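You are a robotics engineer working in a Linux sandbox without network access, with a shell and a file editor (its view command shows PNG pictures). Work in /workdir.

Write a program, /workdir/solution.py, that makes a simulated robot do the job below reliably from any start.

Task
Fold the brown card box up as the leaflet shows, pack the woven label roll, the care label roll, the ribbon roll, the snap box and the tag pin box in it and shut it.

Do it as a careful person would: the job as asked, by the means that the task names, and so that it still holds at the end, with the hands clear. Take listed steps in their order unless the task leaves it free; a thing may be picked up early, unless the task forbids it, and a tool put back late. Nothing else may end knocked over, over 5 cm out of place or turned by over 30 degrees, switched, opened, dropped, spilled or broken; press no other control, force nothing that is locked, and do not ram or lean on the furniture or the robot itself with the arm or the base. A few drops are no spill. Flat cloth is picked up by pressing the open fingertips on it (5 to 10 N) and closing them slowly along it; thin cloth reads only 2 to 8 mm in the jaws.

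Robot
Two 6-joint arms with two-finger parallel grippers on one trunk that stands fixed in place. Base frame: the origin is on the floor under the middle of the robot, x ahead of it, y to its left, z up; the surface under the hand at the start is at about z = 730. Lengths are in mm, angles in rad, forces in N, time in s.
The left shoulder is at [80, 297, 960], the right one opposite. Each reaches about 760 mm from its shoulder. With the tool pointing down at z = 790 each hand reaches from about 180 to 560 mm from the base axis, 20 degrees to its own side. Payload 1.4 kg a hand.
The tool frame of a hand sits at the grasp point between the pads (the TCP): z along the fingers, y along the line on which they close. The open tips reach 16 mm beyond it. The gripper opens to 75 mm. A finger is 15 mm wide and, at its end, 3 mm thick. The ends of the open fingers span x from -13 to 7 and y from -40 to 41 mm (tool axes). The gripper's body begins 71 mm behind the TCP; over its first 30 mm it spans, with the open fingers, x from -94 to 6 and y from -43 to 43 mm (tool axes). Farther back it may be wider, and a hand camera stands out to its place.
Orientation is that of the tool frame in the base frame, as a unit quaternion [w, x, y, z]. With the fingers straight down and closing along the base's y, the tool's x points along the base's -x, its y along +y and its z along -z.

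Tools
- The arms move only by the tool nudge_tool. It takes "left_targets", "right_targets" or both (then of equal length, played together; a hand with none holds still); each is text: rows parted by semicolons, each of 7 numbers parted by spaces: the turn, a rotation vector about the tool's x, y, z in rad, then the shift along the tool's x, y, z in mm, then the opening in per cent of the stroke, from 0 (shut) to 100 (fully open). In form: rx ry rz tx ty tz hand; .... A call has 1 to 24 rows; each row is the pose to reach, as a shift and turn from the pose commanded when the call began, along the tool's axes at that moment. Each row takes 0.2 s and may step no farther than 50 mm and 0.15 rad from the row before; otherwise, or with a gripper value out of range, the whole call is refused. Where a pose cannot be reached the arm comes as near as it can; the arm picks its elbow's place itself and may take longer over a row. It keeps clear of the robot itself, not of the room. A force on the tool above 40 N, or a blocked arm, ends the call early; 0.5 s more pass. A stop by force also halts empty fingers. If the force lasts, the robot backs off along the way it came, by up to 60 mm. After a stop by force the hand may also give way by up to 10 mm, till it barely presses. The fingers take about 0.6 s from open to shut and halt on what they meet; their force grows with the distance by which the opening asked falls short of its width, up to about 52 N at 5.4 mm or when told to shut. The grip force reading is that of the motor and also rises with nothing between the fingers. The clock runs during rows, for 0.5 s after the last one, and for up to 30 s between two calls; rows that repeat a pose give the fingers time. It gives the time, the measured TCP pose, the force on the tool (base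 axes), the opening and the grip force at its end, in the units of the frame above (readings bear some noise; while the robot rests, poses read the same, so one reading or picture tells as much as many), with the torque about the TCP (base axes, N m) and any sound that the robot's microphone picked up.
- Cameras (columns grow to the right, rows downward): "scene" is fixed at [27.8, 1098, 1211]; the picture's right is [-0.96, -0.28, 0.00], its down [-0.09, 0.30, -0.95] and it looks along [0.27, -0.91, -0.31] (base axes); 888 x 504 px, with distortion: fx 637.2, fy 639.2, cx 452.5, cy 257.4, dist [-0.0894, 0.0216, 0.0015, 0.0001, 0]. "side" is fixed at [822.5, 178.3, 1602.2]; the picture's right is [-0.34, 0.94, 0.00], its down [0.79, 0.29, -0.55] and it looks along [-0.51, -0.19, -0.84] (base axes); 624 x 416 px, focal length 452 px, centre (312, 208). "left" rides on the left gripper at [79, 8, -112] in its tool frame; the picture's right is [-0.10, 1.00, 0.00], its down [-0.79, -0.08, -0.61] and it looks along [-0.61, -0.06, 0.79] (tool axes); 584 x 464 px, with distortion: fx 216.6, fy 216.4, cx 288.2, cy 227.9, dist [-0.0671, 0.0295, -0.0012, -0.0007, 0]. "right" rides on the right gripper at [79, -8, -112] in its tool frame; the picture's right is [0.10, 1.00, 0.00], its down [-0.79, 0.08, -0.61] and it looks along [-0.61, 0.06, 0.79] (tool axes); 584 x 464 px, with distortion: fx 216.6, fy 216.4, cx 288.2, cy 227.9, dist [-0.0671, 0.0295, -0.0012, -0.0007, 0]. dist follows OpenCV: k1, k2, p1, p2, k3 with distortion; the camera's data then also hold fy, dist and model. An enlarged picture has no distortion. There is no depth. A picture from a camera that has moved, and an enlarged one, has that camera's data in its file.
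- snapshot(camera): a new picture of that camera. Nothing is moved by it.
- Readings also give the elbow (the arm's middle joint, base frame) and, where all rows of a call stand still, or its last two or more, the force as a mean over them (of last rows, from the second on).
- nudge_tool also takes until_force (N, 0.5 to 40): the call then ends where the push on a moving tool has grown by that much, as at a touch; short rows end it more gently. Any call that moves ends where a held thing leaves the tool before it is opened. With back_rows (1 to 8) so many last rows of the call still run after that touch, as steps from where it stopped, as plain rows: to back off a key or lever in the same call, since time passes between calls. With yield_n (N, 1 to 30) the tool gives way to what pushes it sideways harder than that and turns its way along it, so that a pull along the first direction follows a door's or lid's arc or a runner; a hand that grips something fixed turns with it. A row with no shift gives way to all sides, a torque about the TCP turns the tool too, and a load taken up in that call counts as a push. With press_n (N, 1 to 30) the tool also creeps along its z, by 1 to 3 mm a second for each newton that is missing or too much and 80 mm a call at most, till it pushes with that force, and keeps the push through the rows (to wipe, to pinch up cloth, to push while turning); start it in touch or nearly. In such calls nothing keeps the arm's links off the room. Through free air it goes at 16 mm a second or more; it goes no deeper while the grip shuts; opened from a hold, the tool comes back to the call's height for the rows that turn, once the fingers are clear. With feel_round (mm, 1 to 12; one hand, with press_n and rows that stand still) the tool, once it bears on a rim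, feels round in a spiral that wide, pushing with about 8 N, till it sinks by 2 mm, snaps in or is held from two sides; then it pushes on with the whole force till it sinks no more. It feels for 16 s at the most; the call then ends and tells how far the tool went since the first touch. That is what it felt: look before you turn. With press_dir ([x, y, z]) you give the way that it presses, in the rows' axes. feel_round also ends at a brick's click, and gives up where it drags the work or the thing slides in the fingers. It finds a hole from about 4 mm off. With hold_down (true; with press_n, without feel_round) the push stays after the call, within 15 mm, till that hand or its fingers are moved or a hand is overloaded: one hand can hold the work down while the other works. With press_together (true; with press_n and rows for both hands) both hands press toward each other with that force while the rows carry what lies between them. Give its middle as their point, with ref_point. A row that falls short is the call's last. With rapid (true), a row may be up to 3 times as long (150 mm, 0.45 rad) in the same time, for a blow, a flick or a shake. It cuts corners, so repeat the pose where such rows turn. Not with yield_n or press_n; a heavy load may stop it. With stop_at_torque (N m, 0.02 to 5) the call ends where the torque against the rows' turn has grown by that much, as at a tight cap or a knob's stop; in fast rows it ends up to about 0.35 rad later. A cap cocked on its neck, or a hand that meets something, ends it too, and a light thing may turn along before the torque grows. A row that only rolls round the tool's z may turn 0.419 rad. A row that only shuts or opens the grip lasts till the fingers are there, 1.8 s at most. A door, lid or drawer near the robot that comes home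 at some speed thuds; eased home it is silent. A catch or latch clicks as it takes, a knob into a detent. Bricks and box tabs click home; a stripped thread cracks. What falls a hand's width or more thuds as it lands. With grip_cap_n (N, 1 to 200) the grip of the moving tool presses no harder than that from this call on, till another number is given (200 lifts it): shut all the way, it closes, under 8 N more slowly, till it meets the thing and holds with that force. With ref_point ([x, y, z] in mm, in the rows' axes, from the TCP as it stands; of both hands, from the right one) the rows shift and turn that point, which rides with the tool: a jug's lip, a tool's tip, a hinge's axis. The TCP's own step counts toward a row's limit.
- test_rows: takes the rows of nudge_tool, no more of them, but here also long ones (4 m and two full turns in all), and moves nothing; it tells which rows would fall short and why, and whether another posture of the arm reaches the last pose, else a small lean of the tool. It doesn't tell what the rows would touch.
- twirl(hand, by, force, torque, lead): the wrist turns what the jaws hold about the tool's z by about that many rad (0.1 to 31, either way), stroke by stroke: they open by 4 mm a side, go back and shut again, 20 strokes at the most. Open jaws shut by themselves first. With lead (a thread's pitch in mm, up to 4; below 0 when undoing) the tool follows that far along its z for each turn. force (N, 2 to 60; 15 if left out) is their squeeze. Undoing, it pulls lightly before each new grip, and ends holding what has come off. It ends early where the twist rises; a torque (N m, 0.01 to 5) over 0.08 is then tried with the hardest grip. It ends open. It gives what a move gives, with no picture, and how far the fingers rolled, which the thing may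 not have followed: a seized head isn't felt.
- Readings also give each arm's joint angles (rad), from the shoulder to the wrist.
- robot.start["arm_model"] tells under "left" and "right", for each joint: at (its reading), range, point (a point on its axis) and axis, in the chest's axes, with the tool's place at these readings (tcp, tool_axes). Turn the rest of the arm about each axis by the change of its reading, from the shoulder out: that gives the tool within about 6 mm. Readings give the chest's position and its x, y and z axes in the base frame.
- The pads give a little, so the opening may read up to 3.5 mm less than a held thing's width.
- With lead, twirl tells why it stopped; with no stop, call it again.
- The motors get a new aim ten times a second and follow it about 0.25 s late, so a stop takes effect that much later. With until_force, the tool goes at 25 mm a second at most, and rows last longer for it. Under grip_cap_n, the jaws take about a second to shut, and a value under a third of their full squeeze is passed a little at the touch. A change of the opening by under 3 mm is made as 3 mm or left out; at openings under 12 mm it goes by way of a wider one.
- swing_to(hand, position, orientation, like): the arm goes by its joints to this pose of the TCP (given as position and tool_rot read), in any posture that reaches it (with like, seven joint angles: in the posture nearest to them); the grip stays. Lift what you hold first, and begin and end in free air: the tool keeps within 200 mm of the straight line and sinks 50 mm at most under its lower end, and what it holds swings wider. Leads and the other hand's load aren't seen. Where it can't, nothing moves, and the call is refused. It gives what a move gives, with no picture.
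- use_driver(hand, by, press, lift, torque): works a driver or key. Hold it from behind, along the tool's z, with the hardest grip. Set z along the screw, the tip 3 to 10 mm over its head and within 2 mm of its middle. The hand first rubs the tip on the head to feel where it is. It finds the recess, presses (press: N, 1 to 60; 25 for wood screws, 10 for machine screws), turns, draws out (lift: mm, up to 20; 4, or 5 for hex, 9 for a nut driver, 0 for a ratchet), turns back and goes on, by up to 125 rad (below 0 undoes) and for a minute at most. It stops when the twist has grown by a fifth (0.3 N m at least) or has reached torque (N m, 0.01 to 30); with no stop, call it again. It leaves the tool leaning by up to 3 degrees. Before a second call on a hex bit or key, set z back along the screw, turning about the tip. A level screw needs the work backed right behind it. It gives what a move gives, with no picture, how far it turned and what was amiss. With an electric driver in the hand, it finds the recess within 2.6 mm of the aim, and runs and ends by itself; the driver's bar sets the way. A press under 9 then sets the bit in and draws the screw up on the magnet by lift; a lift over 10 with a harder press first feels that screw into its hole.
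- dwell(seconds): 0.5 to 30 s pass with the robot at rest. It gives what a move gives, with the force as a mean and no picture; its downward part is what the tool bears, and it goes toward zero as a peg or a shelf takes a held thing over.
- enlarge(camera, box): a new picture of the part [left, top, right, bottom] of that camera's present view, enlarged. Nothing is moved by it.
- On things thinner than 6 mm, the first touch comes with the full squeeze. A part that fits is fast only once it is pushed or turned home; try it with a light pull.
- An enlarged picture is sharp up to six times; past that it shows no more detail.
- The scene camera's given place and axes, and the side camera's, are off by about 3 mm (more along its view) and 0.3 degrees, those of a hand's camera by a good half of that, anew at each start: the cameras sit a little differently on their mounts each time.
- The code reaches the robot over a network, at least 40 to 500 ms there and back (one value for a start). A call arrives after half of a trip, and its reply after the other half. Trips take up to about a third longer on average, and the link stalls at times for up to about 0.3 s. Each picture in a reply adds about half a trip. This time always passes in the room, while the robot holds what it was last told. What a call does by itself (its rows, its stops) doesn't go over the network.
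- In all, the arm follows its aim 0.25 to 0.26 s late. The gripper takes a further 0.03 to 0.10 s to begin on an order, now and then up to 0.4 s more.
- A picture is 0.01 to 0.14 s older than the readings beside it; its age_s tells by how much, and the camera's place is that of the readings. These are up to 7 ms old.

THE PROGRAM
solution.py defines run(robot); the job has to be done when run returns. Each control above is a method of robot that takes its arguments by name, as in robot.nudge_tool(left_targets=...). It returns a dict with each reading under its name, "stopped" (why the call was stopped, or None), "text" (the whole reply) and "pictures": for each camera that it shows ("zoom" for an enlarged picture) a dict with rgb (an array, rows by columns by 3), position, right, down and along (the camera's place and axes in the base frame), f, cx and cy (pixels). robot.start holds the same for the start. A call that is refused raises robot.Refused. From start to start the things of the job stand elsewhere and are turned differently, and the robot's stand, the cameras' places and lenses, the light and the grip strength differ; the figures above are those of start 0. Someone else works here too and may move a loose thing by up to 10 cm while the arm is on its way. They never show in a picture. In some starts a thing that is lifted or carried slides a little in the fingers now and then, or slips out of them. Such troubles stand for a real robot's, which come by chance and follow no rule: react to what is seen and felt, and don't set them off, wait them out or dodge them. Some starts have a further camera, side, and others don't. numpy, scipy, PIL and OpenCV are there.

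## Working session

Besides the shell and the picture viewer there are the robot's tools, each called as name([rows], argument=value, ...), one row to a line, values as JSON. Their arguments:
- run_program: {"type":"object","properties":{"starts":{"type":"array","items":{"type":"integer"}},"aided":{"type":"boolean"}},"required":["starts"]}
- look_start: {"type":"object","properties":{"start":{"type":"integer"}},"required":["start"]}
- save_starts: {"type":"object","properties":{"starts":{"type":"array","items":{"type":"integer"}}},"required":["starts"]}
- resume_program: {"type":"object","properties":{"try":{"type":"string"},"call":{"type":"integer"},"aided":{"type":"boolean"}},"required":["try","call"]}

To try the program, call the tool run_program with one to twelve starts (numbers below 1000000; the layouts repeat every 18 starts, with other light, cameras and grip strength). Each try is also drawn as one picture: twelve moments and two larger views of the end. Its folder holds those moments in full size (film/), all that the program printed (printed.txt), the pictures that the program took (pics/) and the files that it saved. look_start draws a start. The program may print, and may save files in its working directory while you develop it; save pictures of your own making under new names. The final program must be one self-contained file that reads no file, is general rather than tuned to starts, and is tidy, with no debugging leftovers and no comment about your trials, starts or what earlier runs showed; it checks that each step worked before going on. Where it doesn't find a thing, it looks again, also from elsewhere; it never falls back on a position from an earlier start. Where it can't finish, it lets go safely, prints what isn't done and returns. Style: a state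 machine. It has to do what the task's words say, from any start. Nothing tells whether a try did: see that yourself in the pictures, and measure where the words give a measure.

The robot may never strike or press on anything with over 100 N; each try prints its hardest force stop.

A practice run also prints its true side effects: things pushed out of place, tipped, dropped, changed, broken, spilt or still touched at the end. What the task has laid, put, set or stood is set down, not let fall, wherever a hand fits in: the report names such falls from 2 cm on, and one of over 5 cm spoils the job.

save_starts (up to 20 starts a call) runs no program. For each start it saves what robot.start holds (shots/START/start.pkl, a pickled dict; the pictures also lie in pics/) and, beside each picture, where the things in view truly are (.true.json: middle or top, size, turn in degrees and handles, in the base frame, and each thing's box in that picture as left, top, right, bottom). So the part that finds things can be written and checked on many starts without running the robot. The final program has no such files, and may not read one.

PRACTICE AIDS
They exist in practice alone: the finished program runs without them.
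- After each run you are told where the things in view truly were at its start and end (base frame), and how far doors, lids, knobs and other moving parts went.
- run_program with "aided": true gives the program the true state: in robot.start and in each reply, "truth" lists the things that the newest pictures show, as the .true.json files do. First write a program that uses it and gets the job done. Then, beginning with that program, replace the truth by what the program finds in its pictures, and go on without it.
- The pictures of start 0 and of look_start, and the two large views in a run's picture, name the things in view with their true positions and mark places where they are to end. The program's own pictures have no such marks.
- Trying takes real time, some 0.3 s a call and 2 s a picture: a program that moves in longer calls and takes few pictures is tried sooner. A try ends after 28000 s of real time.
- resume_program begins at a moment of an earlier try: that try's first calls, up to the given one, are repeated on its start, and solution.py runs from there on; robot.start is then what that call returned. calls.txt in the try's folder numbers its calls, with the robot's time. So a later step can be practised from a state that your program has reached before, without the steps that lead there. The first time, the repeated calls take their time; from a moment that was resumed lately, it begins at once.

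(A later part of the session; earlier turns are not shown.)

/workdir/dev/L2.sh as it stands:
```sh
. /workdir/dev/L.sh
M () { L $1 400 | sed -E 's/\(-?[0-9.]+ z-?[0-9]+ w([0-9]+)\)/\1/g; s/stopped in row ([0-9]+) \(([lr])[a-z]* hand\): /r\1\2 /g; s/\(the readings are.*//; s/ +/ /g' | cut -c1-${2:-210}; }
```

```bash
cd /workdir && cat src/4_rig.py
```

```text
"§ Moving the soft arms"
class Step(namedtuple('Step','pose width force point',defaults=(None,None,None))):
    """A tool pose with the jaws' opening, and the force that the hand is to put on a point."""
    def wrench(self):
        if self.force is None: return np.zeros(6)
        point=tip_of(self.pose) if self.point is None else self.point
        return np.r_[self.force,np.cross((point-self.pose[:3,3])/1000,self.force)]
    def adding(self,force): return self._replace(force=force+(0 if self.force is None else self.force))
    def slack(self): return self._replace(force=None)
    def up(self,height): return Step(raised(self.pose,height),self.width)
    def back(self,distance): return Step(backed(self.pose,distance),self.width)
Row=namedtuple('Row','q wrench width')
"# An arm whose command is much farther ahead of it than this counts as blocked."
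MOST_LEAD=132
def rows_text(origin,poses,widths):
    rows=[]
    for T,width in zip(poses,widths):
        D=inverse(origin)@T;percent=np.clip(100*width/OPEN,0,100)
        rows.append(' '.join(f'{v:.5f}' for v in(*to_rotvec(D[:3,:3]),*D[:3,3],percent)))
    return '; '.join(rows)
def split_long_rows(last,targets):
    """Cut each hand's (pose, width) targets into rows that are short enough, keeping the hands in step."""
    rows={hand:[] for hand in targets};last=dict(last)
    for together in zip(*targets.values()):
        spans=np.array([apart(last[hand],T) for hand,(T,_) in zip(targets,together)])
        n=int((spans/[49,0.147]).max())+1
        for hand,(T,width) in zip(targets,together):
            rows[hand]+=[(between(last[hand],T,(i+1)/n),width) for i in range(n)];last[hand]=T
    return rows
class Rig:
    """Both arms. It keeps account of what was commanded, as all motion is relative to that."""
    def __init__(self,robot):
        self.robot=robot;self.reply=robot.start;self.belief=Belief(robot.start)
        self.commanded={hand:read_pose(self.reply,hand) for hand in HANDS}
        self.wanted={hand:Row(self.joints(hand),np.zeros(6),OPEN) for hand in HANDS}
        self.heading={hand:np.zeros(6) for hand in HANDS}
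        self.adrift=set();self.clicks=0
    def call(self,name,**arguments):
        try: reply=getattr(self.robot,name)(**arguments)
        except self.robot.Refused as refusal: raise Trouble(f'{name} was refused: {refusal}') from refusal
        if 'left_position' in reply: self.reply=reply
        self.clicks+=sum(line.count('click') for line in re.findall('heard:.*',reply['text']))
        return reply
    def snapshot(self,camera):
        return self.belief.picture(camera,self.call('snapshot',camera=camera)['pictures'][camera])
    def joints(self,hand):
        fine=solve_arm(hand,read_pose(self.reply,hand));coarse=np.delete(self.reply[hand+'_joint angles'],2)
        return fine if fine is not None and np.abs(fine-coarse).max()<0.004 else coarse
    def opening(self,hand): return self.reply[hand+'_gripper_width']
    def pose(self,hand): return self.belief.true_pose(hand,self.joints(hand))
    def aim(self,hand): return self.belief.true_pose(hand,self.wanted[hand].q)
    def reached(self,hand,step):
        """Where the step's point of contact has really got to."""
        return apply(self.pose(hand)@inverse(step.pose),tip_of(step.pose) if step.point is None else step.point)
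    def command_for(self,hand,row):
        """The pose to command so that the arm, with its friction, bears the row's load at the row's angles."""
        torques=load_torques(hand,row.q,row.wrench);give=torques/STIFFNESS
        friction=(FRICTION+LOAD_FRICTION*np.abs(torques-weight_torques(hand,row.q)))*self.heading[hand]+BIAS
        lead=apart(forward(hand,row.q+friction+give),forward(hand,row.q))[0]
        q=row.q+friction+give/max(1,lead/MOST_LEAD,np.abs(give).max()/0.45)
        return forward(hand,np.clip(q,JOINT_LOW+0.002,JOINT_HIGH-0.002))
    def take_stock(self):
        """After a stop both hands are commanded to where they are."""
        self.adrift=set(HANDS)
        for hand in HANDS:
            self.commanded[hand]=read_pose(self.reply,hand);self.heading[hand]=np.zeros(6)
            self.wanted[hand]=Row(self.joints(hand),np.zeros(6),self.wanted[hand].width)
    def send(self,targets,carrying=False,**options):
        """Play (pose, width) targets. Card that slips from the jaws is no trouble; a carried item is."""
        rows=split_long_rows(self.commanded,targets)
        while left:=len(next(iter(rows.values()))):
            n=-(-left//-(-left//24))
            texts={hand+'_targets':rows_text(self.commanded[hand],*zip(*rows[hand][:n])) for hand in rows}
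            reply=self.call('nudge_tool',**texts,**options)
            if reply['stopped'] and(carrying or 'left the tool' not in reply['text']):
                self.take_stock();raise Trouble(f"stopped: {reply['stopped']}")
            if reply['stopped']:
                n=int(re.search(r'in row (\d+)',reply['text'])[1])-1
                rest={hand:rows.get(hand,[(self.commanded[hand],self.wanted[hand].width)]*left)[n:] for hand in HANDS}
                self.commanded={hand:read_pose(reply,hand) for hand in HANDS};self.adrift=set(HANDS)
                rows=split_long_rows(self.commanded,rest);continue
            self.commanded.update({hand:rows[hand][n-1][0] for hand in rows})
            self.check_reach(reply,rows);rows={hand:rows[hand][n:] for hand in rows}
    def check_reach(self,reply,hands):
        misses=[float(mm) for mm in re.findall(r'short by ([\d.]+) mm',reply['text'])]
        if misses: self.adrift|=set(hands)
        if misses and max(misses)>14:
            for hand in hands:
                self.wanted[hand]=self.wanted[hand]._replace(q=self.joints(hand))
                self.commanded[hand]=self.command_for(hand,self.wanted[hand])
            raise Trouble('a pose was out of reach')
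    def realign(self):
        """Give hands whose commanded pose is in doubt an absolute one. They must be in free air."""
        for hand in sorted(self.adrift):
            q=self.wanted[hand].q;T=forward(hand,q);turn=np.roll(Rotation.from_matrix(T[:3,:3]).as_quat(),1)
            self.adrift.discard(hand)
            self.call('swing_to',hand=hand,position=T[:3,3].tolist(),orientation=turn.tolist(),like=np.insert(q,2,0).tolist())
            self.commanded[hand]=T;self.heading[hand]=np.zeros(6)
    def play(self,paths,hold=0,**options):
        """Play each hand's rows together, and keep the last for hold more rows."""
        n=max(len(path) for path in paths.values())+hold;targets={hand:[] for hand in paths}
        for hand,path in paths.items():
            for row in path+path[-1:]*(n-len(path)):
                self.heading[hand]=np.clip(self.heading[hand]+(row.q-self.wanted[hand].q)/0.003,-1,1)
                self.wanted[hand]=row
                targets[hand].append((self.command_for(hand,row),row.width))
        self.send(targets,**options)
    def line(self,hand,steps,speed=80,turn=0.6):
        """Rows that go straight from step to step."""
        rows=[];start=self.aim(hand);_,load,width=self.wanted[hand]
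        for step in steps:
            width=width if step.width is None else step.width;change=step.wrench()-load;distance,angle=apart(start,step.pose)
            n=int(max(5*distance/speed,5*angle/turn,np.linalg.norm(change)/7)-1e-4)+1
            for t in np.arange(1,n+1)/n:
                q=self.belief.motor_angles(hand,between(start,step.pose,t))
                if joint_margin(q)<0: raise Trouble(f'the {hand} hand cannot reach {step.pose[:3,3].round()}')
                rows.append(Row(q,load+t*change,width))
            start,load=step.pose,load+change
        return rows
    def move(self,hand,steps,speed=80,turn=0.6,hold=0,**options):
        self.play({hand:self.line(hand,steps,speed,turn)},hold,**options)
    def move_both(self,steps,speed=80,hold=0,**options):
        self.play({hand:self.line(hand,steps[hand],speed) for hand in steps},hold,**options)
    def stay(self,hand,rows,**options): self.play({hand:[self.wanted[hand]]*rows},**options)
```

```bash
cd /workdir && sed -n 1,230p src/6_folding.py
```

```text
"§ Folding"
"# A grip says where along a crease a hand works, how it leans along the crease (a tangent), which of its two possible rolls it has, and how far it tilts to get under a panel's edge."
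Grip=namedtuple('Grip','station lean roll tilt',defaults=[0])
"# For a panel that is prised off the table: its depth, the moment that folds it (N mm), and the places along its crease to work at."
Leaf=namedtuple('Leaf','depth moment stations')
LEAVES={'right side':Leaf(45.2,250,(-25,0,25)),'left side':Leaf(45.2,250,(-25,0,25)),'right wing':Leaf(36.5,195,(0,13,26)),'left wing':Leaf(36.5,195,(0,-13,-26)),'flap':Leaf(36.7,230,(-55,-25,0,25,55))}
LEANS=(-0.3,-0.15,0,0.15,0.3)
def grips(stations,leans=LEANS,tilts=(0,)): return[Grip(*values) for values in product(stations,leans,(1,-1),tilts)]
def grip_cost(grip): return 80*grip.lean**2+abs(grip.station)/15
def finger(crease,grip,x,z,force=None,width=0,tilt=0,outer=False):
    """The step that puts one fingertip's inner edge at (x, z) in a crease's frame, pushing with force (x, z).

    The finger is the one nearer to the parent panel's middle, or else the outer one.
    """
    along=unit([tilt,grip.lean,-1]);closing=unit(np.array([1,0,0])-along*along[0])
    edge=np.array([x,grip.station,z+6*abs(grip.lean)]);centre=edge+closing*width/2*(-1 if outer else 1)
    pose=crease@axes_frame(grip.roll*closing,along,centre-16*along)
    force=None if force is None else crease[:3,:3]@[force[0],0,force[1]]
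    return Step(pose,width,force,apply(crease,[x,grip.station,z]))
def astride(crease,grip,angle,depth,width,offset=0):
    """The step with the jaws astride a panel that stands at an angle, the TCP at depth from its crease."""
    c,s=cos_sin(angle);normal=np.array([-s,0,c])
    centre=depth*np.array([c,0,s])+[0,grip.station,0]+offset*normal
    return Step(crease@axes_frame(grip.roll*normal,-unit([c,grip.lean,s]),centre),width)
LAG=np.array([7,7,0.05])
def slide_box(cell,goal):
    """Slide and turn the box towards a pose, with one fingertip pressed on each of its ends."""
    belief=cell.belief;flat=belief.angle('front')<4
    fronts=product((-55,0,55),(-140,) if flat else(-20,15));backs=product((-45,0,45),(165,200))
    ends=[(list(fronts),9 if flat else 6),(list(backs),9 if flat else 12)]
    def way(choice,start,end,n):
        spot,hand,out,side,force=choice;poses=np.linspace(start,end,n)
        return[pressing(leaning(hand,apply(box_frame(pose),[*spot,HALF_CARD]),out,MIRROR[hand]*side),force) for pose in poses]
    def key_steps(choice):
        steps=way(choice,start,end,2);return steps+[steps[0].up(60)]
    start=belief.part('box');change=np.r_[goal[:2]-start[:2],wrap(goal[2]-start[2])];obstacles=belief.standing()
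    change+=np.clip(change/3,-LAG,LAG)
    for part in(1,0.6,0.3):
        end=start+part*change;options=[[],[]]
        for found,(spots,force) in zip(options,ends):
            spots=[spot for spot in spots if min(apply(box_frame(pose),[*spot,0])[0] for pose in(start,end))>cell.near_edge+10]
            for hand in HANDS:
                choices=[c for c in product(spots,[hand],(0,0.25,0.5),(0,0.25),[force]) if cell.rate(hand,key_steps(c)[::2],obstacles)[0]>3]
                found+=cell.options(choices,key_steps,lambda c:abs(c[0][0])/10+(10*c[2]+5*c[3])-abs(c[0][1])/10,(),[hand])
            found.sort(key=lambda option:-option.value)
        if all(found and found[0].slack>5 for found in options): break
    choices={option.hand:option.choice for option in cell.team(*options)[:2]}
    cell.travel({hand:key_steps(choice)[-1] for hand,choice in choices.items()});cell.look(*HANDS)
    start=belief.part('box');n=int(max(np.hypot(*(end-start)[:2])/14,abs(end-start)[2]/0.06))+3
    ways={hand:way(choice,start,end,n) for hand,choice in choices.items()};drag={}
    cell.move_both({hand:[steps[0].up(10),steps[0].slack(),steps[0]] for hand,steps in ways.items()},hold=1)
    for hand,steps in ways.items():
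        run=tip_of(steps[-1].pose)-tip_of(steps[0].pose);drag[hand]=0.42*choices[hand][-1]*run/max(np.linalg.norm(run),25)
    cell.move_both({hand:[step.adding(drag[hand]) for step in steps[1:]] for hand,steps in ways.items()},150,hold=1)
    for _ in range(3):
        lags={hand:(tip_of(ways[hand][-1].pose)-tip_of(cell.pose(hand)))[:2] for hand in HANDS}
        if max(map(np.linalg.norm,lags.values()))<9: break
        for hand in HANDS:
            give=compliance(hand,cell.joints(hand),tip_of(cell.pose(hand)))[:2,:2]
            drag[hand][:2]+=0.8*np.linalg.solve(give,lags[hand])
            drag[hand]*=min(1,0.7*choices[hand][-1]/np.linalg.norm(drag[hand]))
        cell.move_both({hand:[ways[hand][-1].adding(drag[hand])] for hand in HANDS},hold=1)
    release={}
    for hand in HANDS:
        pose=raised(cell.pose(hand),ways[hand][-1].pose[2,3]-cell.pose(hand)[2,3]);press=pressing(pose,choices[hand][-1])
        cell.wanted[hand]=cell.wanted[hand]._replace(q=belief.motor_angles(hand,pose))
        release[hand]=[press,press,press.slack(),press.up(10),press.up(65)]
    cell.move_both(release);belief.expect('box',end-np.clip((end-start)/4,-LAG,LAG),LAG)
def tow_box(cell,goal):
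    """Take the locked front wall by its faces, and draw the box to a pose."""
    belief=cell.belief;wall=inverse(belief.box())@belief.crease('front');start=belief.part('box')
    def at(grip,pose,width): return astride(box_frame(pose)@wall,grip,90,41,width,3)
    def key_steps(grip): return[step for pose in(start,goal) for step in(at(grip,pose,34),at(grip,pose,34).up(50))]
    goal=np.r_[goal[:2],start[2]+wrap(goal[2]-start[2])];choices=grips((-30,0,30),(-0.5,-0.25,0,0.25,0.5))
    plan=cell.best(cell.options(choices,key_steps,lambda grip:30*grip.lean**2+abs(grip.station)/10,np.zeros((0,3))))
    hand,grip=plan.hand,plan.choice
    cell.approach(hand,at(grip,start,34),height=50);start=belief.part('box')
    cell.move(hand,[at(grip,start,34)],hold=1);cell.move(hand,[at(grip,start,0)],hold=5,grip_cap_n=20)
    if cell.opening(hand)<3: raise Trouble('the front wall was missed')
    cell.move(hand,[at(grip,pose,0) for pose in np.linspace(start,goal,4)[1:]],70,0.3)
    end=at(grip,goal,34);end=end._replace(pose=cell.creep(hand,end._replace(width=0))@end.pose)
    cell.move(hand,[end]*4+[end.up(60)]);belief.expect('box',goal,LAG)
def prise(cell,name):
    """Break a flat panel's crease: one finger stands on its parent, the other lifts the panel's edge."""
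    belief=cell.belief;crease=belief.crease(name);depth,_,stations=LEAVES[name]
    inset=min(25,66-depth);pinch=13 if name in SIDES else 15 if name in WINGS else 18;pivot=11
    def stand(grip,tilt,width,jaws,press=0,share=0,z=HALF_CARD):
        step=finger(crease,grip,-inset,z,(-min(4,pinch/4) if press and not jaws else 0,-press),width,np.tan(np.radians(tilt)))
        point=apply(crease,[share*width-inset,grip.station+6*np.sign(grip.lean),0])
        return step._replace(width=jaws,point=point)
    def key_steps(grip): return[stand(grip,-2,OPEN,OPEN,PRESS,0.2),stand(grip,12,62,62,PRESS),stand(grip,-2,OPEN,OPEN,z=55)]
    choices=grips(stations+(-48,48)*(name in SIDES),(-0.25,-0.15,-0.07,0,0.07,0.15,0.25))
    plan=cell.best(cell.options(choices,key_steps,lambda grip:abs(grip.station)/15+90*abs(grip.lean),cell.obstacles()))
    hand,grip=plan.hand,plan.choice;level=-2.6-cell.variety*cell.random.uniform(0,0.15)
    cell.approach(hand,stand(grip,level,OPEN,OPEN),height=55);crease=belief.crease(name)
    crease=cell.creep(hand,stand(grip,level,OPEN,OPEN,z=10))@crease
    cell.move(hand,[stand(grip,level,OPEN,OPEN),stand(grip,level,OPEN,OPEN,6,0.4)],40,hold=1)
    crease=belief.crease(name);cell.move(hand,[stand(grip,level,OPEN,OPEN,PRESS,0.4)],40,hold=1)
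    held=False
    for again in(True,False):
        cell.move(hand,[stand(grip,level,inset+depth,0,PRESS,0.45)],40,hold=4,grip_cap_n=9)
        cell.move(hand,[stand(grip,level,inset+depth,0,PRESS,0.2)],40,hold=1,grip_cap_n=pinch)
        caught=cell.opening(hand);inset=float(np.clip(caught-depth,15,38))
        rock=[stand(grip,tilt,caught-tilt/4,0,PRESS) for tilt in np.linspace(level,pivot,5)[1:]]
        cell.move(hand,rock,60,0.4,hold=2);holds=cell.opening(hand)>max(depth+3,caught-10);held|=holds
        opened=rock[-1]._replace(width=OPEN)
        if not(again and holds and inset<OPEN-depth-7): break
        cell.move(hand,[opened,stand(grip,pivot,OPEN,OPEN,PRESS),stand(grip,level,OPEN,OPEN,PRESS,0.4)],40,0.2,hold=1)
    away=[opened,opened._replace(force=opened.force/2),stand(grip,pivot,OPEN,OPEN,5),stand(grip,pivot,OPEN,OPEN,z=10),stand(grip,0,OPEN,OPEN,z=60)]
    cell.move(hand,away,90,0.4);belief.expect(name,7*held,5)
    return held
def bend(cell,name,final):
    """Push a prised panel over to an angle, or flat on its parent, while the other hand holds the box."""
    belief=cell.belief;crease=belief.crease(name);depth,moment,stations=LEAVES[name]
    bite=7.5 if name in SIDES else 10;reach=depth-bite;first=max(0,belief.angle(name));width=OPEN if first<40 else 50;flatten=final>150
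    def at(grip,x,z,force=None):
        return finger(crease,grip,x,z,force,width,-np.interp(x/depth,[0.4,0.9],[0.12,grip.tilt]),outer=True)
    def heave(grip,angle):
        """While the panel is low, it is friction on its edge that takes it up."""
        c,s=cos_sin(angle);push=np.interp(angle,[15,35],[1.6,1.2]);lift=(min(1,(angle-first+2)/14)-push*s)/c
        return at(grip,depth*c,low+depth*(s-cos_sin(first)[1]),moment/depth*np.array([-push,lift]))
    def arc(grip,angle):
        m=moment*(1 if first<25 else np.clip((angle-first+15)/(0.67*first+25),0.1,1));c,s=cos_sin(angle)
        if angle<90:
            push=m*np.interp(angle,[10,50,78,90],[1.45/depth,1/depth,0.8/depth,0.8/reach])
            return at(grip,depth*c+HALF_CARD*s,min(depth*s-min(bite,9),reach),(-push,0.3*m/depth*c))
        push=m/reach*np.interp(angle,[90,120,150],[0.82,0.7,0.3])
        return at(grip,reach*c+HALF_CARD*s,reach*s-HALF_CARD*c,(-push,m/reach*c))
    def angle_at(point):
        x,_,z=apply(inverse(crease),point)
        return np.degrees(np.arccos(min(1,(x-1.2)/depth)) if x>1.2 else np.arctan2(max(z,1),x)+HALF_CARD/reach)
    def flat(grip,angle=165,force=24,slant=14):
        c,s=cos_sin(slant);return arc(grip,angle).slack().adding(force*(1 if name in SIDES else 0.8)*crease[:3,:3]@[-s,0,-c])
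    def key_steps(grip):
        return[heave(grip,first) if first<25 else at(grip,outside,low,(-7,0)),arc(grip,100),at(grip,10,85),flat(grip) if flatten else arc(grip,final+25)]
    c,s=cos_sin(first);outside,low=max(0,depth*c)+9,-HALF_CARD if first<25 else min(depth*s-bite-2,reach-1)
    moving=[NAMES[i] for i in CARRIED[name]];obstacles=cell.obstacles(skip=moving)
    choices=grips(stations,tilts=(0.12,0.2) if first<25 else(0.12,))
    workers=cell.options(choices,key_steps,lambda grip:grip_cost(grip)-25*grip.tilt,obstacles)
    if name=='flap': spots={(x,y):(170-y)/2 for x in(-55,-30,0,30,55) for y in(130,150,170)}
    else:
        sideways={-50:0,50:0,**({-85:12,85:12} if name in SIDES else{})}
        spots={tuple(apply(inverse(belief.box())@crease,[-x,y,0])[:2]):cost for x in(95,130,165) for y,cost in sideways.items()}
    helpers=cell.holders(spots,obstacles,moment/depth*crease[:3,0],cost_of=spots.get)
    worker,helper,_=cell.team(workers,helpers);hand,grip=worker.hand,worker.choice
    hold_down=cell.approach(hand,at(grip,outside,low),pressing(helper.choice[0]));crease=belief.crease(name)
    cell.descend(hand,[at(grip,outside,low+8*(first<25))],hold_down);run_up=[]
    if first<25:
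        touch=at(grip,outside,low,(0,-5));cell.move(hand,[touch.slack(),touch._replace(force=touch.force/2),touch],20,hold=1)
        crease=raised(crease,np.clip(cell.reached(hand,touch)[2]-touch.point[2]+0.5,-6,6))
        shove=[at(grip,outside-9,low,(-part*moment/depth,-2.5)) for part in(0.5,1,1.6,1.6)]
        cell.braced(hand,shove[:2],hold_down,speed=30);run_up=shove[2:]+[heave(grip,angle) for angle in np.arange(first,36,2.5)]
    target=min(final,122 if name in SIDES else 145);angle=swing(cell,hand,hold_down,crease,run_up,lambda angle:arc(grip,angle),angle_at,max(first,35),target)
    away=[at(grip,0,depth+8 if angle>110 else reach),at(grip,30,depth+5),at(grip,30,85)]
    if flatten and angle>target-15:
        presses=[flat(grip,133,8,40)]*(name in SIDES)+[flat(grip,143,12,27),flat(grip,150,23,21),flat(grip,165,24,13)]
        cell.braced(hand,presses,hold_down,speed=12,hold=5);angle=168
        away=[at(grip,-reach,6),at(grip,-0.6*reach,reach)]+away
    cell.braced(hand,away,hold_down);cell.let_go(OTHER[hand])
    belief.expect(name,max(first,sprung_back(angle)),6)
def sprung_back(angle): return 0.6*(angle-10)
def swing(cell,hand,hold_down,crease,run_up,arc,angle_at,angle,final):
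    """Swing a panel along an arc, pushing the harder the more it lags. Returns the angle that it reached."""
    extra=np.zeros(2);goal=angle
    def directions(angle):
        c,s=cos_sin(max(angle,75));return crease[:3,:3]@np.array([[-s,c],[0,0],[c,s]])
    for _ in range(int((final-angle)/20)+7):
        previous,goal=goal,min(final,max(angle+20,goal-5))
        way=np.linspace(max(min(previous,goal),angle),goal,4)[1:]
        cell.braced(hand,run_up+[arc(a).adding(directions(a)@extra) for a in way],hold_down,speed=60);run_up=[]
        step=arc(goal);point=cell.reached(hand,step);angle=angle_at(point)
        if angle>final-7: break
        axes=directions((angle+goal)/2);give=axes.T@compliance(hand,cell.joints(hand),point)@axes
        change=np.linalg.solve(give,axes.T@(step.point-point))*[1,0.5*(angle>35)]
        extra=np.clip(extra+change,[-6,-2.5],[6,2.5])
    return angle
"# Points on the shut fingers, from the middle of their tips."
SHUT_FINGERS=np.array([(6-t*(12+0.85*d),y*(1.5+0.14*d),-d) for d in range(0,57,8) for t in(0,0.25,0.5,0.75,1) for y in(1,-1)])
def fold_ear(cell,name,final):
    """Sweep an ear of a standing side inwards with shut fingers, lifting it over the floor's edge."""
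    belief=cell.belief;crease=belief.crease(name);depth=58 if 'front' in name else 52;reach=depth-11
    sx,sy=(1 if 'right' in name else -1),(-1 if 'front' in name else 1)
    upright=belief.crease(name,{PANELS[name].parent:90});first=belief.angle(name)
    def contact(choice,angle,crease):
        """Rotation and tip of the hand, the ear's normal, how the push would tip the side, and its lever."""
        R=rot_z(choice[1]*np.radians(angle)*sx*sy)@choice[0];c,s=cos_sin(angle)
        outward,normal=crease[:3,:3]@[c,0,s],crease[:3,:3]@[-s,0,c];up=np.sign(crease[2,1])*crease[:3,1]
        points=SHUT_FINGERS@R.T;lever,lead,height=reach+points@outward,points@normal,11+points@up
        touching=(lever<depth+2)&(height<46-np.maximum(0,lever-depth+20)/2)
        front=lead[touching].max();touching&=lead>front-0.7
        tip=crease[:3,3]+reach*outward-12*up-normal*(front+HALF_CARD);tip[2]=max(tip[2],TABLE+11)
        return R,tip,normal,c*(height/np.maximum(lever,5))[touching].max(),lever[touching].min()
    def at(choice,angle,force=0,gap=0):
        R,tip,normal=contact(choice,angle,crease)[:3];lift=np.interp(angle,[45,100,115,150],[0,1,1,0])*UP
        tip=tip-gap*normal+14*lift
        return Step(frame(R,tip-16*R[:,2]),0,force*(normal+0.8*lift),tip)
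    def key_steps(choice):
        start=at(choice,first,gap=9).slack();return[start,at(choice,70).slack(),at(choice,115).slack(),at(choice,final,2.5),start.up(60)]
    obstacles=cell.obstacles(skip=[name]);workers=[]
    for hand in HANDS:
        choices=[]
        for out,side,roll,follow in product((-0.15,0,0.2,0.4,0.6,0.8),(-0.4,-0.2,0,0.2,0.4),0.45*np.arange(-4,5),(0,0.4,0.8)):
            choice=(leaning(hand,apply(crease,[25,0,25]),out,side,roll)[:3,:3],follow)
            tipping=max(contact(choice,angle,upright)[3] for angle in(10,30,50))
            lever=tipping<0.8 and min(contact(choice,angle,crease)[4] for angle in(80,110,final))
            if lever>20: choices.append((*choice,4*abs(out)+6*abs(side)+35*tipping+0.3*(reach-lever)))
        workers+=cell.options(choices,key_steps,lambda choice:choice[2],obstacles,[hand])
    spots=[(-40*sx,-35*sy),(0,-35*sy),(-40*sx,0)]
    if sy<0 or belief.angle('front')<5: spots+=[(x*sx,150 if sy<0 else -95) for x in(0,-50)]
    worker,helper,_=cell.team(sorted(workers,key=lambda option:-option.value),cell.holders(spots,cell.obstacles()))
    hand,choice=worker.hand,worker.choice
    hold_down=cell.approach(hand,at(choice,first,gap=9),pressing(helper.choice[0]));crease=belief.crease(name)
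    cell.descend(hand,[at(choice,first,gap=9)],hold_down)
    stages=[[at(choice,angle,2) for angle in angles] for angles in(np.linspace(first,100,14),np.linspace(110,final,4))]
    cell.follow(hand,stages,tolerance=7,most=5,tries=2,speed=50);cell.stay(hand,2)
    cell.move(hand,[at(choice,115,1),at(choice,85),at(choice,55),at(choice,55).up(60)]);cell.let_go(OTHER[hand])
    belief.expect(name,sprung_back(final+5),6);belief.loosen(PANELS[name].parent,4)
def set_panel(cell,name,to,leave):
    """Take a standing panel by its faces, tilt it to one angle and leave it at another."""
    belief=cell.belief;crease=belief.crease(name);first=np.clip(belief.angle(name),75,100);depth=LEAVES[name].depth-19
    def key_steps(grip):
        start=astride(crease,grip,first,depth,34);return[start,astride(crease,grip,to,depth,3),start.up(55)]
    choices=grips(LEAVES[name].stations,(-0.5,-0.25,0,0.25,0.5))
    plan=cell.best(cell.options(choices,key_steps,lambda grip:30*grip.lean**2+abs(grip.station)/10,cell.obstacles(skip=[name])))
    hand,grip=plan.hand,plan.choice
    cell.approach(hand,astride(crease,grip,first,depth,34),height=55);crease=belief.crease(name)
    def at(angle,width,down=0): return astride(crease,grip,angle,depth,width).adding(-down*UP)
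    cell.move(hand,[at(first,34)],hold=1)
    cell.move(hand,[at(first,0)]*4+[at(to,0,2)]*3,150,grip_cap_n=20)
    cell.move(hand,[at(leave,0,1)]*2+[at(leave,30)]*3+[at(leave,30).up(60)],100)
```

```bash
cd /workdir && sed -n 231,440p src/6_folding.py
```

```text
    belief.expect(name,leave-2,3);belief.loosen('box',[6,6,0.03])
def plan_front(cell,key_steps,rows,counter):
    crease=cell.belief.crease('front');obstacles=cell.obstacles(skip=FRONT_WALL)
    workers=cell.options(grips((-15,0,15)),key_steps,lambda grip:abs(grip.station)/5+120*abs(grip.lean),obstacles)
    worker,helper,_=cell.team(workers,cell.holders(product((-35,0,35),rows),obstacles,counter*crease[:3,0]))
    return worker.hand,worker.choice,pressing(helper.choice[0])
def lift_front(cell,fully):
    """Push on the edge of the flat front wall: a little way to break its creases, or fully upright."""
    belief=cell.belief;crease=belief.crease('front');span,lift,shove=95.5,4.1,10.5
    def at(grip,x,z,force=None): return finger(crease,grip,x,z,force,60,-0.12,outer=True)
    def chord(grip,angle,push):
        c,s=cos_sin(angle);return at(grip,(span-1)*c,(span-1)*s-HALF_CARD,(-push,(lift*min(1,angle/17)-push*s)/c))
    def arc(grip,angle):
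        c,s=cos_sin(angle);return at(grip,(span-1)*c+2*s,0.9*(span-1)*s-4,(-lift*(1.7-0.6*s),0.3*lift*c))
    def key_steps(grip): return[at(grip,span,0,(-7,0)),arc(grip,90) if fully else chord(grip,25,shove),at(grip,span+8,60)]
    hand,grip,hold_down=plan_front(cell,key_steps,(30,45),4)
    hold_down=cell.approach(hand,at(grip,span+9,0),hold_down);crease=belief.crease('front')
    cell.descend(hand,[at(grip,span+9,8),at(grip,span+9,0,(0,-2))],hold_down)
    cell.braced(hand,[at(grip,span,0,(-5,-2))],hold_down,0.8,30,hold=1)
    if fully:
        cell.move(hand,[arc(grip,angle) for angle in range(6,61,3)],60)
        cell.follow(hand,[[arc(grip,angle) for angle in angles] for angles in((68,76,84),(88,92))],5,14);cell.stay(hand,5)
        cell.move(hand,[arc(grip,75),at(grip,55,72),at(grip,85,70),at(grip,85,125)],100)
    else:
        way=[chord(grip,angle,shove) for angle in[*np.linspace(2,25,13)]+[25]*5]
        cell.move(hand,[at(grip,span,0,(-shove,-1))]*3+way+[chord(grip,25,8)],60)
        cell.move(hand,[chord(grip,17,6),chord(grip,8,3),at(grip,span+12,8),at(grip,span+14,60)])
    cell.let_go(OTHER[hand])
    for name in FRONT_WALL: belief.expect(name,48 if fully and name=='front' else 1,5 if fully else 2)
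    for name in SIDES+EARS[:2]: belief.loosen(name,3*fully)
def front_point(angles,depth,offset=0):
    """A point (x, z) at some depth on the inner wall, and that wall's normal."""
    c,s=cos_sin(np.cumsum(angles));normal=np.array([-s[2],c[2]])
    return np.array([45,6.7,depth])@np.c_[c,s]-offset*normal,normal
LOCKED=dict(zip(FRONT_WALL+SIDES+EARS[:2],(89.4,88,91,90,90,89.6,89.6)))
def roll_front(cell):
    """Raise the front wall, roll the inner wall down behind it with one finger, and pinch the two together.

    Leaning the pinch inwards then drives the inner finger down, and with it the tabs into their slots.
    """
    belief=cell.belief;crease=belief.crease('front');front,top,inner=(belief.angle(name) for name in FRONT_WALL)
    def at(grip,z,force=None,width=52,tilt=0,x=2.5):
        """The outer finger is at x, the inner one at height z."""
        return finger(crease,grip,x-width/np.hypot(1,tilt),z,force,width,-tilt)
    def pinch(grip,z,width,down=0,lean=0.08): return at(grip,z,(0,-down),max(width,9),-lean)._replace(width=width)
    def on_inner(grip,angles,force):
        (x,z),normal=front_point(angles,33,2);return finger(crease,grip,x,z,force*normal,52,-0.55)
    def way_up(grip):
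        if front>80: return[at(grip,26,None,40,x=12)]
        if top+inner>50: return[at(grip,58,(push,0),tilt=0.55,x=x) for x,push in((85,0),(32,0),(2.5,-4))]
        start=np.array([front,0.8*(top+inner),0.2*(top+inner)]);upright=np.r_[91,start[1:]+[10,6]]
        way=[*np.linspace(start,upright,6),*np.linspace(upright,(91,62,12),4)[1:]]
        return[on_inner(grip,start-[14,0,0],0)]+[on_inner(grip,angles,min(4.5,1.5+i/2)) for i,angles in enumerate(way)]
    def near_top(grip,z,down,width=26): return at(grip,z,(-3,-down),width,0.55)
    def key_steps(grip):
        way=way_up(grip);return[way[0],way[-1],near_top(grip,45,23),pinch(grip,16,12,15,0.3),way[0].up(45)]
    hand,grip,hold_down=plan_front(cell,key_steps,(20,38),3)
    hold_down=cell.approach(hand,way_up(grip)[0],hold_down,45);crease=belief.crease('front')
    cell.descend(hand,way_up(grip)[:1],hold_down,3*crease[:3,0])
    if front<=80:
        "# A press close to the wall top bends the first of its creases. That set later draws the tabs down."
        cell.clicks=0;cell.follow(hand,[way_up(grip)[1:]],5,7,2,60);cell.move(hand,[near_top(grip,54,7,38)],40,grip_cap_n=55)
        for down in(11,15,19,23):
            step=near_top(grip,45,down);cell.move(hand,[step],40,hold=4)
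            if cell.reached(hand,step)[2]<step.point[2]-3: break
        cell.stay(hand,10)
    cell.move(OTHER[hand],[pressing(hold_down.pose,12)]);down=3*(front<=80)
    for width in(26,21,16,11,3):
        step=pinch(grip,np.interp(width,[17,38],[14,25]),width,down)
        cell.move(hand,[step],30,hold=2,grip_cap_n=55);down=np.clip(down+0.2*(cell.reached(hand,step)-step.point)[2],0,9)
    z=np.clip(tip_of(cell.pose(hand))[2]-crease[2,3],8,25)
    for lean in(0.2,0.3,0.38):
        cell.move(hand,[pinch(grip,z,3,15,lean)],hold=2)
        if cell.clicks>1: break
    opened=pinch(grip,z,9,0,lean)._replace(width=30);cell.move(hand,[pinch(grip,z,3,4,lean)],hold=1)
    cell.move(hand,[opened]*3+[at(grip,z+5,None,26,x=10),at(grip,80,None,26,x=10)]);cell.let_go(OTHER[hand])
    for name,angle in LOCKED.items():
        if cell.clicks or name in FRONT_WALL: belief.expect(name,angle,4)
def seat_front(cell):
    """Press on the rolled front wall with the fingertips across it, so that its tabs are fully home."""
    for name,angle in LOCKED.items(): cell.belief.expect(name,angle,0.7)
    def seat(choice):
        crease=cell.belief.crease('front');station,lean,roll=choice
        return pressing(tool(apply(crease,[-4,station,47]),lean*crease[:3,1]-UP,roll*crease[:3,0]),25)
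    def key_steps(choice): return[seat(choice),seat(choice).up(45)]
    choices=product((-25,0,25),(-0.2,0,0.2),(1,-1))
    plan=cell.best(cell.options(choices,key_steps,lambda c:abs(c[0])/10+20*abs(c[1]),cell.obstacles(skip=FRONT_WALL)))
    hand=plan.hand;cell.approach(hand,seat(plan.choice),height=45);press=seat(plan.choice)
    press=press._replace(pose=cell.creep(hand,press.up(7))@press.pose)
    cell.move(hand,[press._replace(force=press.force*part) for part in(0,0.25,0.5,0.75,1)],hold=8);cell.let_go(hand)
def lift_back(cell):
    """Lift the lid by a wing, so that the back wall's crease takes a set."""
    belief=cell.belief;highest=54
    def at(choice,angle,width=0):
        name,tilt,roll=choice;lid=min(0.55*angle,4);axes=belief.crease('back')[:3,:3]
        centre=apply(belief.crease(name,{'back':angle,'lid':lid}),[0,0,24])
        c,s=cos_sin(tilt+0.36*(angle+lid));pose=axes_frame(roll*axes[:,1],axes@[s,0,-c],centre)
        c,s=cos_sin(angle+lid-15)
        return Step(pose,width,4.2*min(1,angle/12)*axes@[-s,0,c],centre)
    def key_steps(choice): return[at(choice,0,30),at(choice,highest,30),at(choice,0,30).up(50)]
    workers=[]
    for name in WINGS:
        later=belief.standing({'back':highest,'lid':8},[name])
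        found=cell.options(product([name],(-15,0,10),(1,-1)),key_steps,lambda choice:abs(choice[1])/5,cell.obstacles(skip=[name]))
        workers+=[option for option in found if cell.rate(option.hand,key_steps(option.choice)[1:2],later)[0]>0]
    helpers=cell.holders(product((-55,-30,0,30,55),(-25,5)),cell.obstacles())
    worker,helper,_=cell.team(sorted(workers,key=lambda option:-option.value),helpers);hand,choice=worker.hand,worker.choice
    hold_down=cell.approach(hand,at(choice,0,34),pressing(helper.choice[0]),55)
    cell.descend(hand,[at(choice,0,34)],hold_down);cell.move(hand,[at(choice,0)],hold=3,grip_cap_n=18)
    cell.move(hand,[at(choice,angle) for angle in np.linspace(4,highest,15)],hold=2)
    rest=at(choice,sprung_back(highest),34).slack()
    cell.move(hand,[at(choice,0.75*highest),rest._replace(width=0),rest,rest,rest,rest.back(45)]);cell.let_go(OTHER[hand])
    belief.expect('back',27,6);belief.expect('lid',0,3);belief.expect(choice[0],90,3)
def press_lid(cell):
    """Press a lid home whose flap and wings are inside."""
    belief=cell.belief;height=apply(belief.crease('flap'),[-20,0,-HALF_CARD])[2]-TABLE-HALF_CARD
    plan=cell.best(cell.holders(product((-20,0,20),(-40,)),cell.obstacles(),z=height));hand=plan.hand
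    over=pressing(plan.choice[0]);cell.approach(hand,over,height=50);home=pressing(raised(over.pose,46.6-height),18)
    cell.move(hand,[over.up(3),home.slack(),home],40,hold=4);cell.let_go(hand)
    for name,angle in(('back',88),('lid',92),('flap',87)): belief.expect(name,angle,2)
def lid_point(back,lid,depth,offset=HALF_CARD):
    """A point (x, z) at some depth on the lid's outside in the back crease's frame, and the lid's normal."""
    c,s=cos_sin(back+lid);normal=np.array([-s,c])
    return 45.1*np.array(cos_sin(back))+depth*np.array([c,s])-offset*normal,normal
TUCKED=117
class Lid:
    """The steps with which one hand pushes the lid over and the other one tucks in its flap."""
    def __init__(self,cell):
        self.cell=cell;self.back,self.lid,self.flap=(cell.belief.angle(name) for name in('back','lid','flap'))
        self.bowed=self.lid+0.7*(15+0.67*self.lid)*(self.lid<25);self.is_down=self.back+self.lid>145
    def push(self,grip,back,lid,moment,gap=0,more=(0,0)):
        """On the lid's outside; past upright the jaws open, so that the rear finger backs the back wall."""
        crease=self.cell.belief.crease('back')
        if back+lid<75:
            (x,z),normal=lid_point(back,lid,123);force=moment/123*unit(normal*[1,0.5])*(1+0.8*normal[1])
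            return finger(crease,grip,x+gap-1,z-27,force,0,-0.35)
        over=np.clip((back+lid-100)/27,0,1);depth=100-30*over;(x,z),normal=lid_point(back,lid,depth)
        force=moment/depth*(normal-[0,0.45*abs(normal[0])*over])*[1-0.4*over,1]+more
        return finger(crease,grip,x+gap+3,z,force,OPEN*over,-0.35-0.23*over)
    def rise(self,grip):
        angles=np.linspace(self.back,90,int((90-self.back)/4)+2);shares=np.minimum(1,(angles-self.back+6)/(0.67*self.back+15))
        return[self.push(grip,back,self.lid+share*(self.bowed-self.lid),300*share) for back,share in zip(angles,shares)]
    def tuck(self,grip,lid,flap,gap=0):
        c,s=cos_sin(90+lid+flap);normal=np.array([-s,c])
        x,z=lid_point(90,lid,123,0)[0]+24*np.array([c,s])-(HALF_CARD+gap)*normal
        force=7*np.clip((flap-self.flap+8)/(0.67*self.flap+18),0,1)*(gap==0)
        return finger(self.cell.belief.crease('back'),grip,x-3,max(z,49),force*normal,0,0.45)
    def hold_down(self,grip,force=20):
        """On top of the front wall, leaning away from the lid."""
        return finger(self.cell.belief.crease('back'),grip,-129.5,46.5,(0,-force),0,0.55)
    def take_up(self,shutting):
        """Plan both hands, hover, look and come down. Returns the pushing hand and both grips."""
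        cell=self.cell;counter=5*cell.belief.crease('back')[:3,0]
        def pushes(grip):
            steps=[self.push(grip,self.back,self.lid,0,12),self.push(grip,90,self.bowed,300)]
            return[self.push(grip,90,88,370,0,(0,-12)),self.push(grip,90,37,370)]*shutting+steps
        def ready(grip): return self.tuck(grip,66,self.flap,30) if self.is_down else self.hold_down(grip)
        def helps(grip):
            steps=[self.tuck(grip,66,self.flap,14),self.tuck(grip,68,TUCKED),self.tuck(grip,77,TUCKED)]
            return[ready(grip).adding(counter)]+steps*shutting
        leans=(-0.3,0,0.3);swept=cell.obstacles({'back':91,'lid':66 if shutting else 15},FRONT_WALL+('flap',))
        workers=cell.options(grips((-60,-30,0,30,60),leans),pushes,grip_cost,cell.obstacles(skip=COVER),alone=int(shutting))
        worker,helper,_=cell.team(workers,cell.options(grips((-40,-20,0,20,40),leans),helps,grip_cost,swept))
        hand,grip,hold=worker.hand,worker.choice,helper.choice
        cell.travel({hand:self.push(grip,self.back,self.lid,0,25).up(70),OTHER[hand]:ready(hold).up(55)});cell.look(*HANDS)
        cell.descend(hand,[self.push(grip,self.back,self.lid,0,gap).up(8*self.is_down) for gap in(20,4)],ready(hold))
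        if not self.is_down: cell.braced(hand,self.rise(grip),self.hold_down(hold),1.8)
        return hand,grip,hold
    def raise_back(self):
        """Stand the back wall up. It leans out again until the lid holds it."""
        cell=self.cell;hand,grip,hold=self.take_up(False);cell.stay(hand,5)
        clear=self.push(grip,44,8,0,22)
        cell.braced(hand,[self.push(grip,70,8,150),self.push(grip,50,6,0),clear,clear.up(70)],self.hold_down(hold),1.8,100)
        cell.let_go(OTHER[hand]);cell.belief.expect('back',46,4);cell.belief.expect('lid',1,3)
    def shut(self):
        """Push the lid over, bend its flap in behind the front wall, and press it home."""
        cell=self.cell;belief=cell.belief;hand,grip,hold=self.take_up(True);helper=OTHER[hand]
        for first,last,share,press in((self.bowed,30,1.2,20),(max(34,self.bowed),50,1,15)):
            if first<last:
                way=[self.push(grip,90,lid,345) for lid in np.linspace(first,last,6)]
                cell.braced(hand,way,self.hold_down(hold,press),share,60)
        if not self.is_down:
            cell.move(helper,[self.hold_down(hold,2),self.hold_down(hold).up(8),self.tuck(hold,66,self.flap,30)])
        inward=belief.crease('back')[:3,0];ways={hand:-UP,helper:inward};extra=dict.fromkeys(HANDS,0)
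        def steer(lids,flaps,tries,moment=320):
            """Both hands go on together, and each makes up for its lag."""
            for attempt in range(tries):
                steps={hand:[self.push(grip,90,lid,moment).adding(-extra[hand]*UP) for lid in lids]}
                if flaps:
                    steps[helper]=[self.tuck(hold,*angles).adding(extra[helper]*inward) for angles in zip(lids,flaps)]
                    steps[hand]=[push.adding(-0.8*(tuck.force@inward)*inward) for push,tuck in zip(*steps.values())]
                cell.move_both({side:way[-1:] if attempt else way for side,way in steps.items()},50,hold=1)
                lags={side:(way[-1].point-cell.reached(side,way[-1]))@ways[side] for side,way in steps.items()}
                if max(map(abs,lags.values()))<2.5: break
                for side,lag in lags.items(): extra[side]=np.clip(extra[side]+np.clip(0.3*lag,-2.5,2.5),-5,6)
        if not self.is_down:
            steer((54,58,62,66),None,3);belief.expect('back',90.5,1);belief.expect('lid',66,4)
            cell.settle_on([cell.snapshot(helper)],0.2)
            cell.move(helper,[self.tuck(hold,66,self.flap,gap) for gap in(14,3)],60)
            steer([66]*4,[*np.linspace(self.flap,100,4)],2);steer((67,68),(110,TUCKED),3)
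        else: steer((69,69,69),(85,100,TUCKED),5,0)
        steer((74,77,79),[TUCKED]*3,2)
        away=[self.tuck(hold,79,95,8),self.tuck(hold,75,90,20),self.tuck(hold,75,90,40).up(40)]
        pushes=[self.push(grip,90,lid,340,0,(0,-down)) for lid,down in((80,1),(84,4),(91,9))]
        cell.move_both({helper:away,hand:pushes},50,hold=5)
        free=Step(frame(p=4*belief.crease('back')[:3,0])@cell.aim(hand))
        cell.move(hand,[free,free.back(20),free.back(90)],50)
        for name,angle in(('back',88),('lid',92),('flap',87)): belief.expect(name,angle,2)
```

```bash
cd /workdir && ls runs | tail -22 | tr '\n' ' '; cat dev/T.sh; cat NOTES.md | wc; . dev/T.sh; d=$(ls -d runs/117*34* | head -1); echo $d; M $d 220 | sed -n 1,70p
```

```text
109_start32 109_start33 110_start33 111_start33 112_start33 113_start33 114_start33 115_start32 116_start31 117_start34 117_start35 117_start47 117_start49 117_start50 117_start51 118_start47 119_start47 120_start47 121_start47 122_start47 123_start49 124_start49 . /workdir/dev/L2.sh
# counts of operations and the trouble lines
T () { echo "== $1: $(M $1 300 | grep -oE '> (prise|bend|fold_ear|set_panel|lift_front False|roll_front|seat_front|slide_box|tow_box|lift_back|press_lid|pick_up|search|withdraw|[A-Za-z_.]*(shut|raise_back))' | sort | uniq -c | awk '{printf "%s%s ",$3,$1}')$(grep -E '^(DONE|Not|stopped at)' $1/printed.txt | cut -c1-90)"; M $1 600 | grep -B1 -E "^(survey|clear|sides|ears|front|cover|back|pack|shut|check): " | grep -v '^--' | sed -E 's/ITEM@[^I]*//g; s/STOP@[0-9]+ r[0-9]+[lr] the held t? ?//g' | cut -c1-${2:-150}; }
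     71    1741   10440
runs/117_start34
 [0] s0.98 l1.00 r1.00 l1.00 r1.01 l1.01 l1.00 l1.01 r1.00 r1.01 r1.00 edge 238 edge 242 edge 232 edge 242
> search = ()
[33]hold snap box spot (left,37,0) s14
> pick_up (snap box,left,37,0)
> set_down way n10 zmax34 s25 to [593 176 730]
[49]> slide_box L s25 ((0,-140),left,0,0,9) R s25 ((0,200),right,0,0,9) gap45 408,17,-174 
> prise right side R s25 (0,0,1,0) 75 75 65 63 62 75 62 62 61 = True
[78]> bend right side 170 R s25 (25,-0.15,1,0.2) L s25 gap39 410,9,-168 rs=85/84 rfe=-12/-13 rbe=-13/-13
[96]> slide_box L s25 ((0,-140),left,0,0,9) R s25 ((0,200),right,0,0,9) gap131 373,43,-175 
> prise left side L s25 (48,0,1,0) 75 74 64 64 63 75 63 63 61 = True
[122]> bend left side 170 L s13 (25,-0.15,1,0.2) R s25 gap37 @139 FAIL 0.47 390,53,-178 ls=99/83 lfe=37/-9 lbe=-15/-10 @143 0.67 378,49,-174 ls=93/83 lfe=2/-9 lbe=-16/-10
[143]> fold_ear left back ear 161 R s25 (R,0.4,23.3) L s25 gap45 LOOK@146 True (0.544,0.667) @158 FAIL 0.45 395,55,-179 ls=93/68 lfe=15/-9 lbe=80/76 @162 FAIL 0.44 393,55,-179 ls=93/68 lfe=89/-9 lbe=81/76
ears: the box was not recognised
> withdraw @167 FAIL 0.45 393,54,-179 ls=92/68 lfe=16/-9 lbe=80/76
ears: the box was not recognised @171 FAIL 0.44 392,54,-179 ls=94/68 lfe=13/-9 lbe=81/76
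> withdraw @176 FAIL 0.45 392,54,-178 ls=91/68 lfe=14/-9 lbe=80/76 @180 0.56 383,51,-176 ls=84/68 lfe=6/-9 lbe=78/76
[180]> fold_ear left back ear 161 R s25 (R,0.8,13.3) L s25 gap34 LOOK@183 True (0.631,0.662) @195 0.73 379,50,-174 ls=77/69 lfe=4/-9 lbe=92/88
[195]> fold_ear right back ear 161 R s25 (R,0,23.8) L s25 gap56 373,48,-172 rs=77 ls=76 rfe=-13/-13 lfe=4/-9 rbe=91/91
[210]> fold_ear left front ear 158 L s25 (R,0.4,11.6) R s25 gap49 LOOK@213 True (0.619,0.737) @225 FAIL 0.46 389,54,-181 ls=79/48 lfe=31/-5 lbe=93/88 @229 FAIL 0.52 382,52,-178 ls=71/48 lfe=14/-5 lbe=90/88
ears: the box was not recognised
> withdraw @234 0.58 378,52,-177 ls=66/48 lfe=7/-5 lbe=78/88
[234]> fold_ear left back ear 161 R s25 (R,0.4,14.5) L s25 gap48 371,50,-174 ls=50/48 lfe=2/-4 lbe=89/88
[249]> fold_ear left front ear 158 L s25 (R,0,11.7) R s25 gap103 369,50,-175 ls=38/38 lfe=-3/-3 lbe=88/88
[264]> fold_ear left front ear 158 L s25 (R,0.8,17.3) R s25 gap45 370,48,-175 ls=29/30 lfe=-2/-2 lbe=88/88
[279]> fold_ear left front ear 158 L s24 (R,0,10.8) R s25 gap141 369,48,-175 ls=28/28 lfe=-2/-2 lbe=88/88
[294]> fold_ear right front ear 158 L s11 (R,0.8,22.5) R s25 gap45 368,49,-175 rs=72 rfe=92/92 rbe=91/91
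[309]> set_panel right side 95 R s21 (0,0.25,-1,0) 371,47,-175 rs=86
[319]> set_panel left side 95 L s25 (0,0.5,-1,0) 375,49,-175 ls=28/28
[329]> slide_box L s25 ((0,-140),left,0,0,9) R s25 ((0,200),right,0,0,9) gap134 373,10,-176 
> lift_front False L s25 (0,0,1,0) R s25 gap45
> lift_front True L s25 (0,0,1,0) R s25 gap34 374,10,-176 front=10/11 top=-0/-1 inner=-0/-1
[365]> lift_front False L s25 (0,0,1,0) R s25 gap45
> lift_front True L s25 (0,0,1,0) R s25 gap33 375,9,-176 front=45/47 top=0/1 inner=5/1
[389]> roll_front L s10 (0,0,1,0) R s19 gap22 @416 0.86 376,-0,-176 front=42/54 top=29/55 inner=45/2
[416]> roll_front L s25 (0,0,1,0) R s16 gap25 @441 0.86 376,-6,-176 front=40/52 top=30/57 inner=45/1
[441]> roll_front L s25 (0,0,1,0) R s20 gap23 @467 0.86 377,-11,-176 front=41/52 top=30/57 inner=45/2
[467]> slide_box L s25 ((0,-20),left,0,0.25,6) R s25 ((0,200),right,0,0,12) gap45 @478 0.88 373,16,-175 front=41/52 top=30/57 inner=45/2
> roll_front L s25 (0,0,1,0) R s16 gap25 STOP@486 r6l the held t 372,14,-175 front=53/54 top=44/58 inner=45/31
[506]> roll_front L s25 (-15,0,1,0) R s19 gap29 @523 heard: click, click @530 0.84 373,15,-176 rs=91/90 ls=90 lfe=90 front=88/89 top=83/81 inner=71/98
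> seat_front L s25 (0,0,1) @541 0.84 374,15,-176 front=87/89 top=88/90 inner=91/89
[541]> tow_box L s25 (0,0,-1,0) @554 0.80 396,104,-165 lfe=90/-3
> prise right wing R s25 (0,0,1,0) 75 75 58 56 55 75 55 54 53 = True
[569]> bend right wing 170 R s25 (26,-0.15,-1,0.2) L s16 gap32 @588 0.82 390,103,-165 ls=90/30 lfe=90 rw=99/97
[588]> tow_box L s25 (0,0,-1,0) @601 0.76 383,92,-183 ls=90 lfe=90/-4
> prise left wing R s25 (-13,0,-1,0) 75 75 60 59 57 75 58 58 56 = True
[616]> bend left wing 170 R s25 (-26,0.15,-1,0.12) L s14 gap25 @633 0.67 388,90,-184 ls=90/30 lfe=90/-3 lw=97/97
[633]> prise flap R s25 (0,0,-1,0) 75 75 62 61 58 75 59 58 53 = True
[648]> bend flap 125 R s25 (55,-0.15,-1,0.2) L s25 gap32 LOOK@651 True (0.602,0.292,0.624) @664 0.87 385,89,-183 ls=90 lfe=90 flap=48/50
[664]> bend flap 125 R s25 (55,0.15,-1,0.12) L s17 gap29 LOOK@667 True (0.58,0.397,0.58) @677 0.85 384,88,-183 flap=57/60
[677]> tow_box L s25 (0,0,-1,0) @690 0.81 379,27,-177 lfe=90/-4
> lift_back R s25 (right wing,-15,-1) L s21 gap31 @702 0.83 378,28,-178 lfe=90 back=17 lid=0/-0 rw=91/90
[702]> lid False R s25 (0,0,-1,0) L s25 (-40,0,-1,0) gap112 @715 0.82 377,27,-178 back=41/42 lid=2/1
[715]hold woven label roll slot (right,8,0.262) s12
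> pick_up (woven label roll,right,8,0.262)
> set_down None way n26 zmax130 s7 to [378 1 733] wlr [0 26] @738 0.77 378,26,-178 wlr [6 29]
[738]hold care label roll slot (right,37,0.262) s12
> pick_up (care label roll,right,37,0.262)
> set_down None way n15 zmax129 s25 to [434 4 733] LOOK@751 False (0.532,0,0.526) [3.6 0.8 1.3]
pack: the box does not look as expected
> withdraw
[752]> set_down None way n2 zmax61 s25 to [434 4 733] LOOK@756 True (0.55,0,0.571) [-0.2 0.3 1.7] clr [-56 24]
hold ribbon roll slot (right,31,0) s-3
hold ribbon roll spot (right,31,0) s14
> pick_up (ribbon roll,right,31,0)
> set_down way n6 zmax34 s25 to [557 -256 730]
[777]hold ribbon roll slot (right,0,4.97) s6
> pick_up (ribbon roll,right,0,4.97)
> set_down None way n24 zmax90 s21 to [319 -1 733] rr [56 24] @800 0.77 374,26,-178 rr [60 24]
[800]hold snap box slot (left,24,4.71) s14
> pick_up (snap box,left,24,4.71)
```

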